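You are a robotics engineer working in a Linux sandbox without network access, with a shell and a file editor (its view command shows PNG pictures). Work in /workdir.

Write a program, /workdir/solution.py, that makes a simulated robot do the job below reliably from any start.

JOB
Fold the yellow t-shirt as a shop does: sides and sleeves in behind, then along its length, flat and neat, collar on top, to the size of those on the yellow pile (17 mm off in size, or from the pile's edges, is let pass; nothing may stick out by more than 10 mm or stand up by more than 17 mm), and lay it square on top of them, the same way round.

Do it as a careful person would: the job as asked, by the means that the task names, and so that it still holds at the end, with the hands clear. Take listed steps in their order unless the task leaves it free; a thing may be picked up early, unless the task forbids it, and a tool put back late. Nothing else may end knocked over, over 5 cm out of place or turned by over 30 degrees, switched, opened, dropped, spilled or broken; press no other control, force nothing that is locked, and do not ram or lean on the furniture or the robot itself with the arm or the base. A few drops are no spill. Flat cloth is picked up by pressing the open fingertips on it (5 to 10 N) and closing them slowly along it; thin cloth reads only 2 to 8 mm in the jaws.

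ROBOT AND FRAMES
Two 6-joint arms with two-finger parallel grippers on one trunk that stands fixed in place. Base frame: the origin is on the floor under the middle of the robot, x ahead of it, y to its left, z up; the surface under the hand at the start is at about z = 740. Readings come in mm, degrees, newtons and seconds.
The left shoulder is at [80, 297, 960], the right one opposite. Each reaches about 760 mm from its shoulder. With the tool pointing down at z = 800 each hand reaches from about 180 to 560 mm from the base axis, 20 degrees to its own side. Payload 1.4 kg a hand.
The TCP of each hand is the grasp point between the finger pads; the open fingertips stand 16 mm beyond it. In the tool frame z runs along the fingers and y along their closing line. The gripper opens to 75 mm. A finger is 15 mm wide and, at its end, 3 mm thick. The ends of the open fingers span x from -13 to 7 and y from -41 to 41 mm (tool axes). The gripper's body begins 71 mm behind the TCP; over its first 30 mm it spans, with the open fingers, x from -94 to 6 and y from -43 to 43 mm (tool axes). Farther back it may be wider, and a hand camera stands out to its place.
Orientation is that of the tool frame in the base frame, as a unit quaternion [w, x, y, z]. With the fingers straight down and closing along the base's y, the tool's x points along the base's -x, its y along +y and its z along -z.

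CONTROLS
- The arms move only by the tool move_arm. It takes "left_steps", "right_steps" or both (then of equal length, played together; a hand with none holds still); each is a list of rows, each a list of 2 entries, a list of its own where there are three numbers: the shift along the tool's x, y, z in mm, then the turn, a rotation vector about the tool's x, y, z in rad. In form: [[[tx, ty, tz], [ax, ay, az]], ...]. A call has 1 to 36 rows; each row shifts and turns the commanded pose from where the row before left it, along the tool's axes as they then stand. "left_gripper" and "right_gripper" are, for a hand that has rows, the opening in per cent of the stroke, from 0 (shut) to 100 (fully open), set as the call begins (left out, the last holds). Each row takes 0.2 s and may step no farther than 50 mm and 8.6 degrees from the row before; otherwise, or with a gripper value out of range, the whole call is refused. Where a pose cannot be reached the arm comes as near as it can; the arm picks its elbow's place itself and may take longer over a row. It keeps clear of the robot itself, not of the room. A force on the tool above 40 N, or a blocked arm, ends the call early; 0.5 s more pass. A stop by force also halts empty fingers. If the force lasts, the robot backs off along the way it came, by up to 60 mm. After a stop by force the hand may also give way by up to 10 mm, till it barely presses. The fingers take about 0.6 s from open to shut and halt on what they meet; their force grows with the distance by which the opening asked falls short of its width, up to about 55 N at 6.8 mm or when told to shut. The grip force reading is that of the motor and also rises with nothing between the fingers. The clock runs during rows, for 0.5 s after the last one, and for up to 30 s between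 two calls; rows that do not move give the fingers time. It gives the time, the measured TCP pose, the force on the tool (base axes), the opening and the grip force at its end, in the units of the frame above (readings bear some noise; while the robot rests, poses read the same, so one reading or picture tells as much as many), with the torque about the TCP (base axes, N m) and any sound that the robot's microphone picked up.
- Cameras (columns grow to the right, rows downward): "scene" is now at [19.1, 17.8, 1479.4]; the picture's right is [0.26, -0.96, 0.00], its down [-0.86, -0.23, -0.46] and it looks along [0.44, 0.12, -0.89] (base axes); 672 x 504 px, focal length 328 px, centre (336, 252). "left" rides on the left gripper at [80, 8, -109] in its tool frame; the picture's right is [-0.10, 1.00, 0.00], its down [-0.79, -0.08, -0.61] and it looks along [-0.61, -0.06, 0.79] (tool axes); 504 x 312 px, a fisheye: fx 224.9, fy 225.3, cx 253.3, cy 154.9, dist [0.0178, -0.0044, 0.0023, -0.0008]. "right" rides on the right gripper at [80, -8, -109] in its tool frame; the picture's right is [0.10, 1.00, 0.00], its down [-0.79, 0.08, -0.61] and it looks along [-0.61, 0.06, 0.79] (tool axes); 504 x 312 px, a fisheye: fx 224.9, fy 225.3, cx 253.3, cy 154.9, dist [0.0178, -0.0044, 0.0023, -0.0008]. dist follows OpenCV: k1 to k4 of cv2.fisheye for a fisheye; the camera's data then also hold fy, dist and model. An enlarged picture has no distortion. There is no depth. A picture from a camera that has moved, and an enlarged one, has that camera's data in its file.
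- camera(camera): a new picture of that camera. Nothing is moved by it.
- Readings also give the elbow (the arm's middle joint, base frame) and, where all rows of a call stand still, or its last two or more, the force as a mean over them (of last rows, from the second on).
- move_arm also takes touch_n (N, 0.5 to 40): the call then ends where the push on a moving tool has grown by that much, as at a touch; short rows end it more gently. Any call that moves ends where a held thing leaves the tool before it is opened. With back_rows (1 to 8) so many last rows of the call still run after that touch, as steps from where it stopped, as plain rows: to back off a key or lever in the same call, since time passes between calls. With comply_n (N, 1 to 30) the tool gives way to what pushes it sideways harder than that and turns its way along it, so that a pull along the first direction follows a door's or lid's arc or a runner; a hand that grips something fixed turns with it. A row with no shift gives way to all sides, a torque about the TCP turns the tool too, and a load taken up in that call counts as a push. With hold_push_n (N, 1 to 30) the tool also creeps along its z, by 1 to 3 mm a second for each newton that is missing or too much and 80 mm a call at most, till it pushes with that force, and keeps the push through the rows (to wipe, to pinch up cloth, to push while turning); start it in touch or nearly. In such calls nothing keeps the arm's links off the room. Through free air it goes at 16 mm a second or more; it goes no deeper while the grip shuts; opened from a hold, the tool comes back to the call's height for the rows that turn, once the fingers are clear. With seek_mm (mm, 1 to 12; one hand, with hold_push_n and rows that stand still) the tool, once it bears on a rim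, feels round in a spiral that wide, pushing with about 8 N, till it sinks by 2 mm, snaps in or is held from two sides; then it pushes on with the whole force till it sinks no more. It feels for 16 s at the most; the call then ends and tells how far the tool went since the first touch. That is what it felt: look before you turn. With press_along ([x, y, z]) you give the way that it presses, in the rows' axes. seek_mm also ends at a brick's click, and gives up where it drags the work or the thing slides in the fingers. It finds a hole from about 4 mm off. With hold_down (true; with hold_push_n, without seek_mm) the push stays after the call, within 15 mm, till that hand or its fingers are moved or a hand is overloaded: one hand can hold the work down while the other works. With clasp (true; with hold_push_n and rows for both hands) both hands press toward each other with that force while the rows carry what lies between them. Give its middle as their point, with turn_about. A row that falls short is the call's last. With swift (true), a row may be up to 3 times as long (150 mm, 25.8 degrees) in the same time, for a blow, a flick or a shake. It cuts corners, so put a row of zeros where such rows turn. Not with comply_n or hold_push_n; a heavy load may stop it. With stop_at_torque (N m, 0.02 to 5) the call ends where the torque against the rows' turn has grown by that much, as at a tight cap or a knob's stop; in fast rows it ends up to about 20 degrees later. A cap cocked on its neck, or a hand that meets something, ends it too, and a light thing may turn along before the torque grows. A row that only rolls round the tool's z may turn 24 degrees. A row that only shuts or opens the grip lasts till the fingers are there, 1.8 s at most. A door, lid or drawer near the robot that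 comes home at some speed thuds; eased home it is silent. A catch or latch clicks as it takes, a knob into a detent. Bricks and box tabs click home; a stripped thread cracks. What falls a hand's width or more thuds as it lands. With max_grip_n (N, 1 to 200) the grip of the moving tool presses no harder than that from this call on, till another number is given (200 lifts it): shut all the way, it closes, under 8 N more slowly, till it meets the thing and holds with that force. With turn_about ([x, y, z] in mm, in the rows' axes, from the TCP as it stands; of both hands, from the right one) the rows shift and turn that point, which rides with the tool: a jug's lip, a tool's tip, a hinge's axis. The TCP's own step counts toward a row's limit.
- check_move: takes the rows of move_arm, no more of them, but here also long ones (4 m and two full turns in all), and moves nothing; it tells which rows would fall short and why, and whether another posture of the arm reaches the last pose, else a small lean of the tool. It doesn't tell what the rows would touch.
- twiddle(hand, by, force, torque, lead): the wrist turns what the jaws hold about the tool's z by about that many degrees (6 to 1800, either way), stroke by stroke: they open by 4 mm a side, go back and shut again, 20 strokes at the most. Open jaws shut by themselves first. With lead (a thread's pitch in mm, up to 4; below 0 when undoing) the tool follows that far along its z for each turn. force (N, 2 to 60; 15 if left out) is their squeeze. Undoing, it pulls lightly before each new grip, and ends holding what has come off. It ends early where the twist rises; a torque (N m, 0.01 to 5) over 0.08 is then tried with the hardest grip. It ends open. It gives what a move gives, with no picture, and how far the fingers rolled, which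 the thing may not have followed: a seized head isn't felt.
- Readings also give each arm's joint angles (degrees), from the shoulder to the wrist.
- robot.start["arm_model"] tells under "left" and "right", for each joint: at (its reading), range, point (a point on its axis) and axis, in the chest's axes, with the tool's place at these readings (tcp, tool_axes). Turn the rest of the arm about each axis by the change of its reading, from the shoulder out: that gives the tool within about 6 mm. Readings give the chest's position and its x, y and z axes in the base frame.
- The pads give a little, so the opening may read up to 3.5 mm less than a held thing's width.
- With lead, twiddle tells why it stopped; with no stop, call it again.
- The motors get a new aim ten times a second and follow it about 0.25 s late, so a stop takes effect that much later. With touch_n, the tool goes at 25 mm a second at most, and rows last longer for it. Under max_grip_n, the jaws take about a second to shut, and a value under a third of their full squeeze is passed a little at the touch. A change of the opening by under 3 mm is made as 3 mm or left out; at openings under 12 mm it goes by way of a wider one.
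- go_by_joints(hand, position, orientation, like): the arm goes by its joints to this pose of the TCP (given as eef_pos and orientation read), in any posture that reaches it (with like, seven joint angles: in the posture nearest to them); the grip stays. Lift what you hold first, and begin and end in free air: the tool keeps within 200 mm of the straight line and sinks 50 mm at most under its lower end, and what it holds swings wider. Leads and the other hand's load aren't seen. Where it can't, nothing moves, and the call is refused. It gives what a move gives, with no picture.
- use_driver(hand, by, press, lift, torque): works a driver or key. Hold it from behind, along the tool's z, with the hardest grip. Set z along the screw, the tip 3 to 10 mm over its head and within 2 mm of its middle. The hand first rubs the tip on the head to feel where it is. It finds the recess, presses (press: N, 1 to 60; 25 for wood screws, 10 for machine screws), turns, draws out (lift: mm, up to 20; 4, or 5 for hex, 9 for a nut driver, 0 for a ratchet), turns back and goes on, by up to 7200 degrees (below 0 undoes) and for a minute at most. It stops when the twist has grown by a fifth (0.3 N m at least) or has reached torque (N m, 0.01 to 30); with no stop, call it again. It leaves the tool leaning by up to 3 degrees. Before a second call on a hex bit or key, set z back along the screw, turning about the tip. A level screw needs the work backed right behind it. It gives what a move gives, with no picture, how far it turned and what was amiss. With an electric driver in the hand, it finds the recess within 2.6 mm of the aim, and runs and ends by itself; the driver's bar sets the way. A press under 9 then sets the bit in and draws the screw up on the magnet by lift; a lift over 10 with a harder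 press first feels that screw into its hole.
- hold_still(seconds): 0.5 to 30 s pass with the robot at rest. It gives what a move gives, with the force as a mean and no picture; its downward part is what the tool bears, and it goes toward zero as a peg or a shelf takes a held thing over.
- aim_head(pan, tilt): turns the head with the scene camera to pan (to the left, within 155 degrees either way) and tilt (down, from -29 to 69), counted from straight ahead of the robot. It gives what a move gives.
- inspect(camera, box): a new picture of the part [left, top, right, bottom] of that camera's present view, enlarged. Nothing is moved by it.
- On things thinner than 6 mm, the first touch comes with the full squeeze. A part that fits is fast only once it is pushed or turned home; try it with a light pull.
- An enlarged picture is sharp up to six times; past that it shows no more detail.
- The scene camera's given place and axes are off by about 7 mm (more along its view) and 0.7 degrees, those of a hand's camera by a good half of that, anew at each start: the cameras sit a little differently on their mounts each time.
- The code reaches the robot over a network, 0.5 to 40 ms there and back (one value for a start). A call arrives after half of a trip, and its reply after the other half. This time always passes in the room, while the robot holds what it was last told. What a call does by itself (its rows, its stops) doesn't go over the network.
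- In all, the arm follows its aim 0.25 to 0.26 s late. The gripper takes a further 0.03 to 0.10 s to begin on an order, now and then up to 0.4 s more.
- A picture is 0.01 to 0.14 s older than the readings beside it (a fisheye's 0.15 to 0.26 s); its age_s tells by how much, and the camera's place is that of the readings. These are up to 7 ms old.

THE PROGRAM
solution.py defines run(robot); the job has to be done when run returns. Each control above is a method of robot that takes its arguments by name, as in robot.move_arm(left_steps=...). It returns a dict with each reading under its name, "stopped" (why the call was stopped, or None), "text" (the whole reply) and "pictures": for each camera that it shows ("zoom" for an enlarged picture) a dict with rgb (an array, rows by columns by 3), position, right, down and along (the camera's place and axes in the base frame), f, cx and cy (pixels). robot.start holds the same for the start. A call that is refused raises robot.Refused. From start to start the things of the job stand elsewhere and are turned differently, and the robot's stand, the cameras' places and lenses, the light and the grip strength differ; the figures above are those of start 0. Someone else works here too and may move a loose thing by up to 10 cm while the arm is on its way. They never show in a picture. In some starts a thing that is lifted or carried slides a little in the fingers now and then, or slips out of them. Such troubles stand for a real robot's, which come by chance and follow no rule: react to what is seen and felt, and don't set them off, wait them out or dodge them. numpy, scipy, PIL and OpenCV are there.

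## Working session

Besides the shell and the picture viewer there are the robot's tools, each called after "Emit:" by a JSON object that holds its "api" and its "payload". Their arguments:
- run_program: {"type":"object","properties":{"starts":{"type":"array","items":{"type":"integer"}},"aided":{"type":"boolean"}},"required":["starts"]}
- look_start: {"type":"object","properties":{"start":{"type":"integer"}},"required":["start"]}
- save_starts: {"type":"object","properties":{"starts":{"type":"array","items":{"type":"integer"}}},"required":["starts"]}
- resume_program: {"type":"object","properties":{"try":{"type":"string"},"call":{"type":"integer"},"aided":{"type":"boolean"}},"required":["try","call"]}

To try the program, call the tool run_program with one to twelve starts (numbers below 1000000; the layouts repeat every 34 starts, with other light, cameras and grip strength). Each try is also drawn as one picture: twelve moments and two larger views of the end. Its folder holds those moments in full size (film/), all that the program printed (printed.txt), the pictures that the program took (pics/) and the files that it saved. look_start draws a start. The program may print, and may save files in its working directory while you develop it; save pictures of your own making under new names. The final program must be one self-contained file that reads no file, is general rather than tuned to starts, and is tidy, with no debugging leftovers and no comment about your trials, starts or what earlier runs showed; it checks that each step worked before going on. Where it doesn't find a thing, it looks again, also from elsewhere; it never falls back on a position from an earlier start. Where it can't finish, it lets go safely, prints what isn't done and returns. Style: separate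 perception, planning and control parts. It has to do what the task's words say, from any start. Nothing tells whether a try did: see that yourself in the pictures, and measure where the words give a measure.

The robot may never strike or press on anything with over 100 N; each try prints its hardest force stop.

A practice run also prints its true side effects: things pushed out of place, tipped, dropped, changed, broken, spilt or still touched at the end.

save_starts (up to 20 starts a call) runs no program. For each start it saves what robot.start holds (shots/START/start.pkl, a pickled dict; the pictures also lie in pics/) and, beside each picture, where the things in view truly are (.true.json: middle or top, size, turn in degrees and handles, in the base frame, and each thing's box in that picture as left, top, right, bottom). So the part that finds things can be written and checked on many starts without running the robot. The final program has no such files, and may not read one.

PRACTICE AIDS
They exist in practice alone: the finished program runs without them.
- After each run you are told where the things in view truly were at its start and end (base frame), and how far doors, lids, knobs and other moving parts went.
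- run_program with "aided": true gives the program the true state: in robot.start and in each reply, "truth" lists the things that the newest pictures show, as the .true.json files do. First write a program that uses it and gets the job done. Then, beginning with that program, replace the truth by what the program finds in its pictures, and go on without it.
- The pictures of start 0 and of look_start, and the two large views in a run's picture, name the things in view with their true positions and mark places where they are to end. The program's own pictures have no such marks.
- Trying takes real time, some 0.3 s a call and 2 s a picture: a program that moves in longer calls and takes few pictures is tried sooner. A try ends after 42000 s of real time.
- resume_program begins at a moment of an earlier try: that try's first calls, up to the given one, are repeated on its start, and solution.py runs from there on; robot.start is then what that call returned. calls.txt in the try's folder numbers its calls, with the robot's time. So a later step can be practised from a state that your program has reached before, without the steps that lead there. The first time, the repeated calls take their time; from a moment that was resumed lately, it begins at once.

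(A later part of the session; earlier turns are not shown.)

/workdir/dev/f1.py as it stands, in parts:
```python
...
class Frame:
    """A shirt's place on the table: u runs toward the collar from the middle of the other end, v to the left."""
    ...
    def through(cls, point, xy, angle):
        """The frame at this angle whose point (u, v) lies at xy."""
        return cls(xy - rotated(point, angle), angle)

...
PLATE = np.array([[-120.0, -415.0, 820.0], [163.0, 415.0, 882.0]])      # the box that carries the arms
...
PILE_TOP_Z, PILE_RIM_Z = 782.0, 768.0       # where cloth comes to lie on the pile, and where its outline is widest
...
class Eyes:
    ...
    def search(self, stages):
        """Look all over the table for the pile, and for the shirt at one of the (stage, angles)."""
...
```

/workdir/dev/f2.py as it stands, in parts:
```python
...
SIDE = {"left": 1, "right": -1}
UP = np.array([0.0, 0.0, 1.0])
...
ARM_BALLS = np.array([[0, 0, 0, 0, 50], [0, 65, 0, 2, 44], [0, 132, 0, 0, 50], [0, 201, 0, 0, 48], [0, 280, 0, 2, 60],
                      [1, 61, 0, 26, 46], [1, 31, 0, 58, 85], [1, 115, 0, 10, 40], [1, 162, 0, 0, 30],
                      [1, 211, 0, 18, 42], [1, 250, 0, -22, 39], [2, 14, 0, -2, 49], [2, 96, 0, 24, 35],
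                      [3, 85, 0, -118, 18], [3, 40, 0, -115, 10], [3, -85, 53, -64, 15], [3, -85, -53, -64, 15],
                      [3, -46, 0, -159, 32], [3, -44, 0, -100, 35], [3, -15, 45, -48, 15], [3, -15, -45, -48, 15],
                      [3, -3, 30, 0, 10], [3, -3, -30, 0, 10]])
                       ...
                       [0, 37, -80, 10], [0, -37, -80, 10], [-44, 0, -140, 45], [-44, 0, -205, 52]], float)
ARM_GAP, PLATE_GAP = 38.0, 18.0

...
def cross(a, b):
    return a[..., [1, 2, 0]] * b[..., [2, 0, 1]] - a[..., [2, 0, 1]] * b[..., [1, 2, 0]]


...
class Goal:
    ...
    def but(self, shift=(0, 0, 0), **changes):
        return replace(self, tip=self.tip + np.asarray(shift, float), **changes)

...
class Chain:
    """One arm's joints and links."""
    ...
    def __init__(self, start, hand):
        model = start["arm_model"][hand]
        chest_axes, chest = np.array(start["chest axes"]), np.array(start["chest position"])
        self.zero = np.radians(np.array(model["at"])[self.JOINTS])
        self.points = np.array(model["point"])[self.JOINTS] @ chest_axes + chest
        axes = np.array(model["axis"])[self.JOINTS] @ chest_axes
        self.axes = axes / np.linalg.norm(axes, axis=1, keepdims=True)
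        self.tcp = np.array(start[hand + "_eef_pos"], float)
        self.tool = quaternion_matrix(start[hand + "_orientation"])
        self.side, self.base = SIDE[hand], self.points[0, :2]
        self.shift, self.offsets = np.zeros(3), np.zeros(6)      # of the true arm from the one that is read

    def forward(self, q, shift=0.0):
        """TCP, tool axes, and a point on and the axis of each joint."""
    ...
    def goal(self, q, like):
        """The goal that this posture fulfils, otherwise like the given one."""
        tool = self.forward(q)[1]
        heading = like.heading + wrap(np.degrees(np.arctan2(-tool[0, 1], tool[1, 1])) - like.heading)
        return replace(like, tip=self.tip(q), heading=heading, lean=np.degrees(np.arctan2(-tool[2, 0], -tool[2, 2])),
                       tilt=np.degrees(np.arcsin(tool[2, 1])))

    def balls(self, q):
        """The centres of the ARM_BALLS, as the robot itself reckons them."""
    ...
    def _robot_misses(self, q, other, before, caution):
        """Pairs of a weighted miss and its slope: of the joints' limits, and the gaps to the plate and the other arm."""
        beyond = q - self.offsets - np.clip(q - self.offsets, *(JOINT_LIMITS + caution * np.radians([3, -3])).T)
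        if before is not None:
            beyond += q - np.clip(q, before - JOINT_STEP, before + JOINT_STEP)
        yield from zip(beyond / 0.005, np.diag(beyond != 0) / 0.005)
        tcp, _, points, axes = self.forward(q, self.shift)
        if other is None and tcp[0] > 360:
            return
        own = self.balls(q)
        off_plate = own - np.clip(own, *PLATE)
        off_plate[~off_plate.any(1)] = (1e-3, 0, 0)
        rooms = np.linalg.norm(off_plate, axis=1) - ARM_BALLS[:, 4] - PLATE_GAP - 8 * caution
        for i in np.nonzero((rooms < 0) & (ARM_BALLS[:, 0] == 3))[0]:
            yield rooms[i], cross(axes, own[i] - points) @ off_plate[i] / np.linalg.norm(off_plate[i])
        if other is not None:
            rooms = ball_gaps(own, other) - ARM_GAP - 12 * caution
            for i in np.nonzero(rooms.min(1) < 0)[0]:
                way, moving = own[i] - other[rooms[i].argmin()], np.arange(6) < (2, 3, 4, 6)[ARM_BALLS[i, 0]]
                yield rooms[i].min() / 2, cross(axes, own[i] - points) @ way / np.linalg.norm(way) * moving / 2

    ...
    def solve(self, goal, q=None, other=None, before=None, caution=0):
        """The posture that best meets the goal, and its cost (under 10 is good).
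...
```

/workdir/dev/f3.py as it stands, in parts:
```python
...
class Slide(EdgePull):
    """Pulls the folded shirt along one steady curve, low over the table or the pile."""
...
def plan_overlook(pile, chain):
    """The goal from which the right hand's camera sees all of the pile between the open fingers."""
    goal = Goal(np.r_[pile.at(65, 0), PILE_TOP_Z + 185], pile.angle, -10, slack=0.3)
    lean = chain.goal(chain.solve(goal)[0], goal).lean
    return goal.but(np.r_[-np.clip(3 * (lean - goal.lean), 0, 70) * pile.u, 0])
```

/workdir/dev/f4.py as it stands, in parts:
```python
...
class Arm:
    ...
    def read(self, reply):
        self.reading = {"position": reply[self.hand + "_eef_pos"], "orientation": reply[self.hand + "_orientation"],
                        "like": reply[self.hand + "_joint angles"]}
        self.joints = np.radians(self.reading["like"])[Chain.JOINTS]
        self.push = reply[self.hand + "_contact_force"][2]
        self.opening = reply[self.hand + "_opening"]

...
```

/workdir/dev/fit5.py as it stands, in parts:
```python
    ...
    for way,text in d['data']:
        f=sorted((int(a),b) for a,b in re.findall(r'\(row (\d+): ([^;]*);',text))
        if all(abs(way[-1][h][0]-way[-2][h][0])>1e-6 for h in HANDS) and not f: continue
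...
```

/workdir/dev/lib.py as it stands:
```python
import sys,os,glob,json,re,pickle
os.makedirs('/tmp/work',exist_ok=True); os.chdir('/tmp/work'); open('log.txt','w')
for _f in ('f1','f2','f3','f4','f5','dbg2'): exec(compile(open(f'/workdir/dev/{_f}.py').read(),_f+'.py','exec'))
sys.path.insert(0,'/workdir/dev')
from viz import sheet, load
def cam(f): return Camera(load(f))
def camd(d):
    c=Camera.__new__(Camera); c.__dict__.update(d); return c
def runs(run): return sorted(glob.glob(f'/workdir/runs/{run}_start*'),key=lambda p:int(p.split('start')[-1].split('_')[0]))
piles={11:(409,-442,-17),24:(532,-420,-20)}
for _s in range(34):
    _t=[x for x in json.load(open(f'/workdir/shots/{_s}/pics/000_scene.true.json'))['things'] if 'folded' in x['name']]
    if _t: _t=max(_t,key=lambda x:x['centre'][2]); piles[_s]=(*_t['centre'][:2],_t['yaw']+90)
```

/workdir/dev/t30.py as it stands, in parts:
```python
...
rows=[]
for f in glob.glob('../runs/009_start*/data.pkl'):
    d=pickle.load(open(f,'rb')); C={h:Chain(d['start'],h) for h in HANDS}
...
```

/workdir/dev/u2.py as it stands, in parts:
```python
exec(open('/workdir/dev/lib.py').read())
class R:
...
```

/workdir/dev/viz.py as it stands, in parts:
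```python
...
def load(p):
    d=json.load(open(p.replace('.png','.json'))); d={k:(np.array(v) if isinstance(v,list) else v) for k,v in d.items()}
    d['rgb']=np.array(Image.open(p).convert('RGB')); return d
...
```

Emit:
{"api": "run_program", "payload": {"starts": [1,2,4], "aided": true}}

```text
start 1: the program ran to its end; ended at 22 s after 332 calls; force stops 0; side effects: none; picture: runs/029_start1/film.png
truly, at the start (base frame, mm): yellow t-shirt middle [441.0, 38.0, 742.0], its own corners (two of the hem, then the upper outer ends) [[182.0, 157.0, 742.0], [246.0, -170.0, 742.0], [602.0, -187.0, 743.0], [505.0, 308.0, 743.0]], the middle of its top edge [640.0, 77.0, 742.0], 100% lying open; folded yellow t-shirt middle [373.0, -417.0, 771.0], turned -89.0 degrees; folded yellow t-shirt middle [383.0, -413.0, 750.0], turned -91.0 degrees
truly, at the end (base frame, mm): yellow t-shirt middle [441.0, 38.0, 742.0], its own corners (two of the hem, then the upper outer ends) [[182.0, 157.0, 742.0], [246.0, -170.0, 742.0], [602.0, -187.0, 743.0], [505.0, 308.0, 743.0]], the middle of its top edge [640.0, 77.0, 742.0], 100% lying open; folded yellow t-shirt middle [373.0, -417.0, 771.0], turned -89.0 degrees; folded yellow t-shirt middle [383.0, -413.0, 750.0], turned -91.0 degrees

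start 2: the program ran to its end; ended at 21 s after 362 calls; force stops 0; side effects: none; picture: runs/029_start2/film.png
truly, at the start (base frame, mm): yellow t-shirt middle [530.0, 107.0, 742.0], its own corners (two of the hem, then the upper outer ends) [[266.0, 215.0, 742.0], [343.0, -109.0, 742.0], [700.0, -112.0, 743.0], [583.0, 379.0, 743.0]], the middle of its top edge [727.0, 153.0, 742.0], 100% lying open; folded yellow t-shirt middle [404.0, -302.0, 771.0], turned -103.0 degrees; folded yellow t-shirt middle [414.0, -303.0, 750.0], turned -106.0 degrees
truly, at the end (base frame, mm): yellow t-shirt middle [530.0, 107.0, 742.0], its own corners (two of the hem, then the upper outer ends) [[266.0, 215.0, 742.0], [343.0, -109.0, 742.0], [700.0, -112.0, 743.0], [583.0, 379.0, 743.0]], the middle of its top edge [727.0, 153.0, 742.0], 100% lying open; folded yellow t-shirt middle [404.0, -302.0, 771.0], turned -103.0 degrees; folded yellow t-shirt middle [414.0, -303.0, 750.0], turned -106.0 degrees

start 4: the program ran to its end; ended at 12 s after 427 calls; force stops 0; side effects: none; picture: runs/029_start4/film.png
truly, at the start (base frame, mm): yellow t-shirt middle [451.0, 66.0, 742.0], its own corners (two of the hem, then the upper outer ends) [[201.0, 204.0, 742.0], [241.0, -127.0, 742.0], [595.0, -171.0, 743.0], [535.0, 330.0, 743.0]], the middle of its top edge [652.0, 90.0, 742.0], 100% lying open; folded yellow t-shirt middle [422.0, -376.0, 771.0], turned -74.0 degrees; folded yellow t-shirt middle [432.0, -364.0, 750.0], turned -77.0 degrees
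truly, at the end (base frame, mm): yellow t-shirt middle [451.0, 66.0, 742.0], its own corners (two of the hem, then the upper outer ends) [[201.0, 204.0, 742.0], [241.0, -127.0, 742.0], [595.0, -171.0, 743.0], [535.0, 330.0, 743.0]], the middle of its top edge [652.0, 90.0, 742.0], 100% lying open; folded yellow t-shirt middle [422.0, -376.0, 771.0], turned -74.0 degrees; folded yellow t-shirt middle [432.0, -364.0, 750.0], turned -77.0 degrees
```

```bash
cd /workdir/dev; cat > u3.py <<'EOF'
exec(open('/workdir/dev/lib.py').read())
import collections
def ik(C,p,T,q):
    for _ in range(6):
        a,A,pts,ax=C.forward(q); J=np.vstack([cross(ax,a-pts).T,ax.T*100])
        q=q+np.linalg.solve(J.T@J+1e-1*np.eye(6),J.T@np.r_[p-a,100*Rot.from_matrix(T@A.T).as_rotvec()])
    return q
why=collections.Counter(); rec=[]
for d in runs('029'):
    D=pickle.load(open(d+'/data.pkl','rb')); C=Chain(D['start'],'right')
    for q,poses,text in D['data']:
        m=re.search(r'\(row (\d+): ([^;]*)',text); k=m[2] if m else 'ok'; why[re.sub(r'\d+','N',k)]+=1
        n=int(m[1]) if m else len(poses)
        if n<=4: continue
        for p,T in poses[3:n]: q0=q; q=ik(C,p,T,q)
        b=C.balls(q); g=np.linalg.norm(b-np.clip(b,*PLATE),axis=1)-ARM_BALLS[:,4]
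        rec.append((k,g[13:].min(),13+g[13:].argmin(),b,np.degrees(q),C.forward(q)[0]))
print(why); pickle.dump(rec,open('/tmp/work/rec.pkl','wb'))
body=[r for r in rec if 'body' in r[0]]
print(np.percentile([r[1] for r in body],[0,10,25,50,75,90,100]))
for r in sorted(body,key=lambda r:-r[1])[::12]: print(round(r[1]),r[2],r[5],'cam',r[3][13],r[4])
print(C.points)
EOF
python3 u3.py
```

```text
Counter({'ok': 543, "the arm would meet the robot's body": 482, 'joint N at its end (N is at the shoulder)': 84})
[-10.   -3.6   0.4   5.8  20.1  39.2 100.1]
100 22 [ 143.4 -262.1  993.3] cam [  46.2 -205.5 1085.5] [ 20.  -45.3 127.8  85.7  99.6  52.8]
58 22 [ 149.5 -267.3  962.2] cam [  87.4 -298.5 1089.9] [-17.6 -18.7 131.8  83.9  68.5  -3.8]
52 21 [ 222.5 -299.6  878.7] cam [ 120.3 -336.4  975.3] [-17.3 -14.5 142.   49.5  68.7 -16.6]
44 22 [ 152.3 -358.8  939. ] cam [  72.3 -423.4 1041.9] [-30.  -29.6 135.   77.2  78.7 -60.7]
39 22 [ 210.7 -324.5  902. ] cam [ 109.7 -339.8 1005.5] [-22.1 -18.4 138.2  57.2  74.5 -14.5]
36 22 [ 156.  -328.6  927.2] cam [  56.  -373.7 1022.8] [-16.2 -42.4 142.3  70.6  80.9 -38.7]
33 21 [ 148.  -268.4  930. ] cam [  71.3 -258.  1053.2] [ 25.2 -22.7 135.8  74.7  97.8  18. ]
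30 19 [ 216.2 -279.4  876.7] cam [ 123.2 -307.   985. ] [ 24.6 -18.6 144.9  47.6 103.7  -9.8]
26 21 [ 151.8 -342.6  924.6] cam [ 106.5 -309.9 1058.8] [ -9.6 -12.1 133.5  74.5 100.    2.8]
23 13 [ 234.  -287.5  829.3] cam [ 127.9 -321.6  922.7] [-14.3  -7.3 149.9  31.1  67.9 -10.7]
20 21 [ 151.5 -282.9  914.1] cam [ 103.  -281.4 1051.2] [  9.4 -11.7 135.5  72.7  90.8   5.3]
19 22 [ 192.7 -253.9  838.5] cam [ 137.5 -290.7  967.9] [ -3.3   6.2 140.6  48.4  70.9  -1. ]
17 21 [ 164.5 -470.5  856.6] cam [  76.1 -470.6  972.1] [-52.9   0.4 133.6  48.5  85.8 -46.8]
15 22 [ 194.5 -209.2  836.8] cam [ 109.2 -235.2  951.7] [  2.5 -10.  154.1  32.5  65.   21.1]
13 22 [ 171.6 -331.2  915.1] cam [  96.7 -340.6 1039.4] [-34.  -11.8 134.6  70.1  74.1 -12.3]
12 21 [ 152.6 -461.4  859.7] cam [  72.  -407.9  968.2] [-51.2 -11.5 142.9  40.8  93.6 -25.4]
10 19 [ 174.1 -483.6  832.1] cam [  69.5 -498.3  932.1] [-55.2  -2.5 141.8  35.7  80.5 -63. ]
9 21 [ 182.1 -157.2  816. ] cam [ 140.2 -143.   954.5] [ 40.6  25.  123.2  54.2  87.7  30.2]
8 21 [ 173.3 -459.4  826.7] cam [ 106.5 -491.9  951.7] [-45.3  12.9 130.8  49.2  88.9 -53.1]
7 21 [ 180.8 -340.1  882.6] cam [ 126.  -321.6 1016. ] [ -0.1  -4.8 137.5  61.  102.6  -5.1]
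6 20 [ 195.2 -228.3  801.3] cam [ 122.2 -202.5  924.4] [  7.4  -3.9 155.7  26.7  81.   39.5]
5 21 [ 183.7 -211.8  872.6] cam [ 106.7 -239.5  992.9] [ 28.7 -10.8 139.9  52.   87.2  12.6]
5 20 [ 175.7 -154.5  804. ] cam [  81.9 -173.7  913.5] [ 34.6  -6.9 157.   18.2  81.3  41.4]
4 22 [ 182.4 -339.7  895.4] cam [  96.2 -355.7 1011.4] [-34.5 -10.7 137.2  63.1  72.4 -19. ]
4 21 [ 183.3 -227.4  861.4] cam [ 104.6 -233.7  983.4] [ 34.4  -5.8 139.8  52.3  97.6  16.3]
3 13 [ 199.2 -362.2  803.5] cam [ 110.3 -429.9  896.5] [-28.8  -4.9 152.9  32.6  73.4 -56.9]
2 22 [ 184.4 -182.   848.2] cam [ 115.  -136.9  967.8] [ 33.4  -2.1 139.2  49.7  92.3  56.7]
2 21 [ 182.9 -344.5  836. ] cam [ 101.6 -367.4  954.4] [ -6.5 -15.4 152.6  41.5  93.5 -27.4]
2 21 [ 189. -439.  829.] cam [ 165.7 -453.5  971.8] [-19.4  13.2 137.5  44.6 109.9 -50.4]
1 21 [ 175.8 -332.2  821.8] cam [  82.6 -364.5  928.7] [-21.  -14.4 155.3  38.5  78.8 -29.1]
0 19 [ 181.6 -417.3  833.5] cam [  90.8 -470.7  933.8] [-43.9  -2.8 142.6  45.5  76.7 -63.8]
0 20 [ 173.2 -364.7  840.2] cam [  62.1 -388.7  930.9] [-42.5 -17.9 152.7  44.   70.3 -41.4]
-1 21 [ 163.3 -426.9  872.1] cam [ 114.4 -399.8 1006.4] [-33.8   1.1 133.7  56.  101.7 -20. ]
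-2 21 [ 169.2 -388.1  821.3] cam [  71.8 -428.7  921.3] [-47.6   1.8 144.5  45.1  71.4 -50. ]
-2 21 [ 184.5 -347.   855.4] cam [ 121.5 -369.7  984.5] [  1.8 -12.  147.6  49.  100.3 -29.8]
-3 22 [ 153.4 -387.   892.6] cam [  80.7 -359.5 1015.5] [-44.5 -13.9 138.2  61.2  85.1 -14.5]
-4 22 [ 156.1 -345.   886.9] cam [  99.7 -411.7 1003.2] [-24.1  -9.5 138.8  67.4  79.5 -48.2]
-5 21 [ 163.  -437.8  860.6] cam [  64.1 -460.   965. ] [-56.   -0.4 134.4  54.9  75.5 -51.8]
-7 21 [ 160.2 -444.1  826.8] cam [  84.6 -436.   950.8] [-44.    1.4 141.9  40.1  92.5 -37.7]
-9 13 [ 220.8 -340.1  796.9] cam [ 109.7 -337.1  890.6] [-27.7  -5.3 156.7  19.4  73.5 -10.9]
-10 22 [ 152.8 -219.5  889.8] cam [ 115.3 -260.  1024.3] [ 16.4  -3.7 137.2  63.7  73.2   4. ]
[[  60.1 -300.   918.9]
 [  73.7 -285.4  959.8]
 [ 141.  -213.3 1204.8]
 [ 312.8  -29.3 1191.3]
 [ 340.4    0.1 1117.8]
 [ 313.9  -28.7 1082. ]]
```

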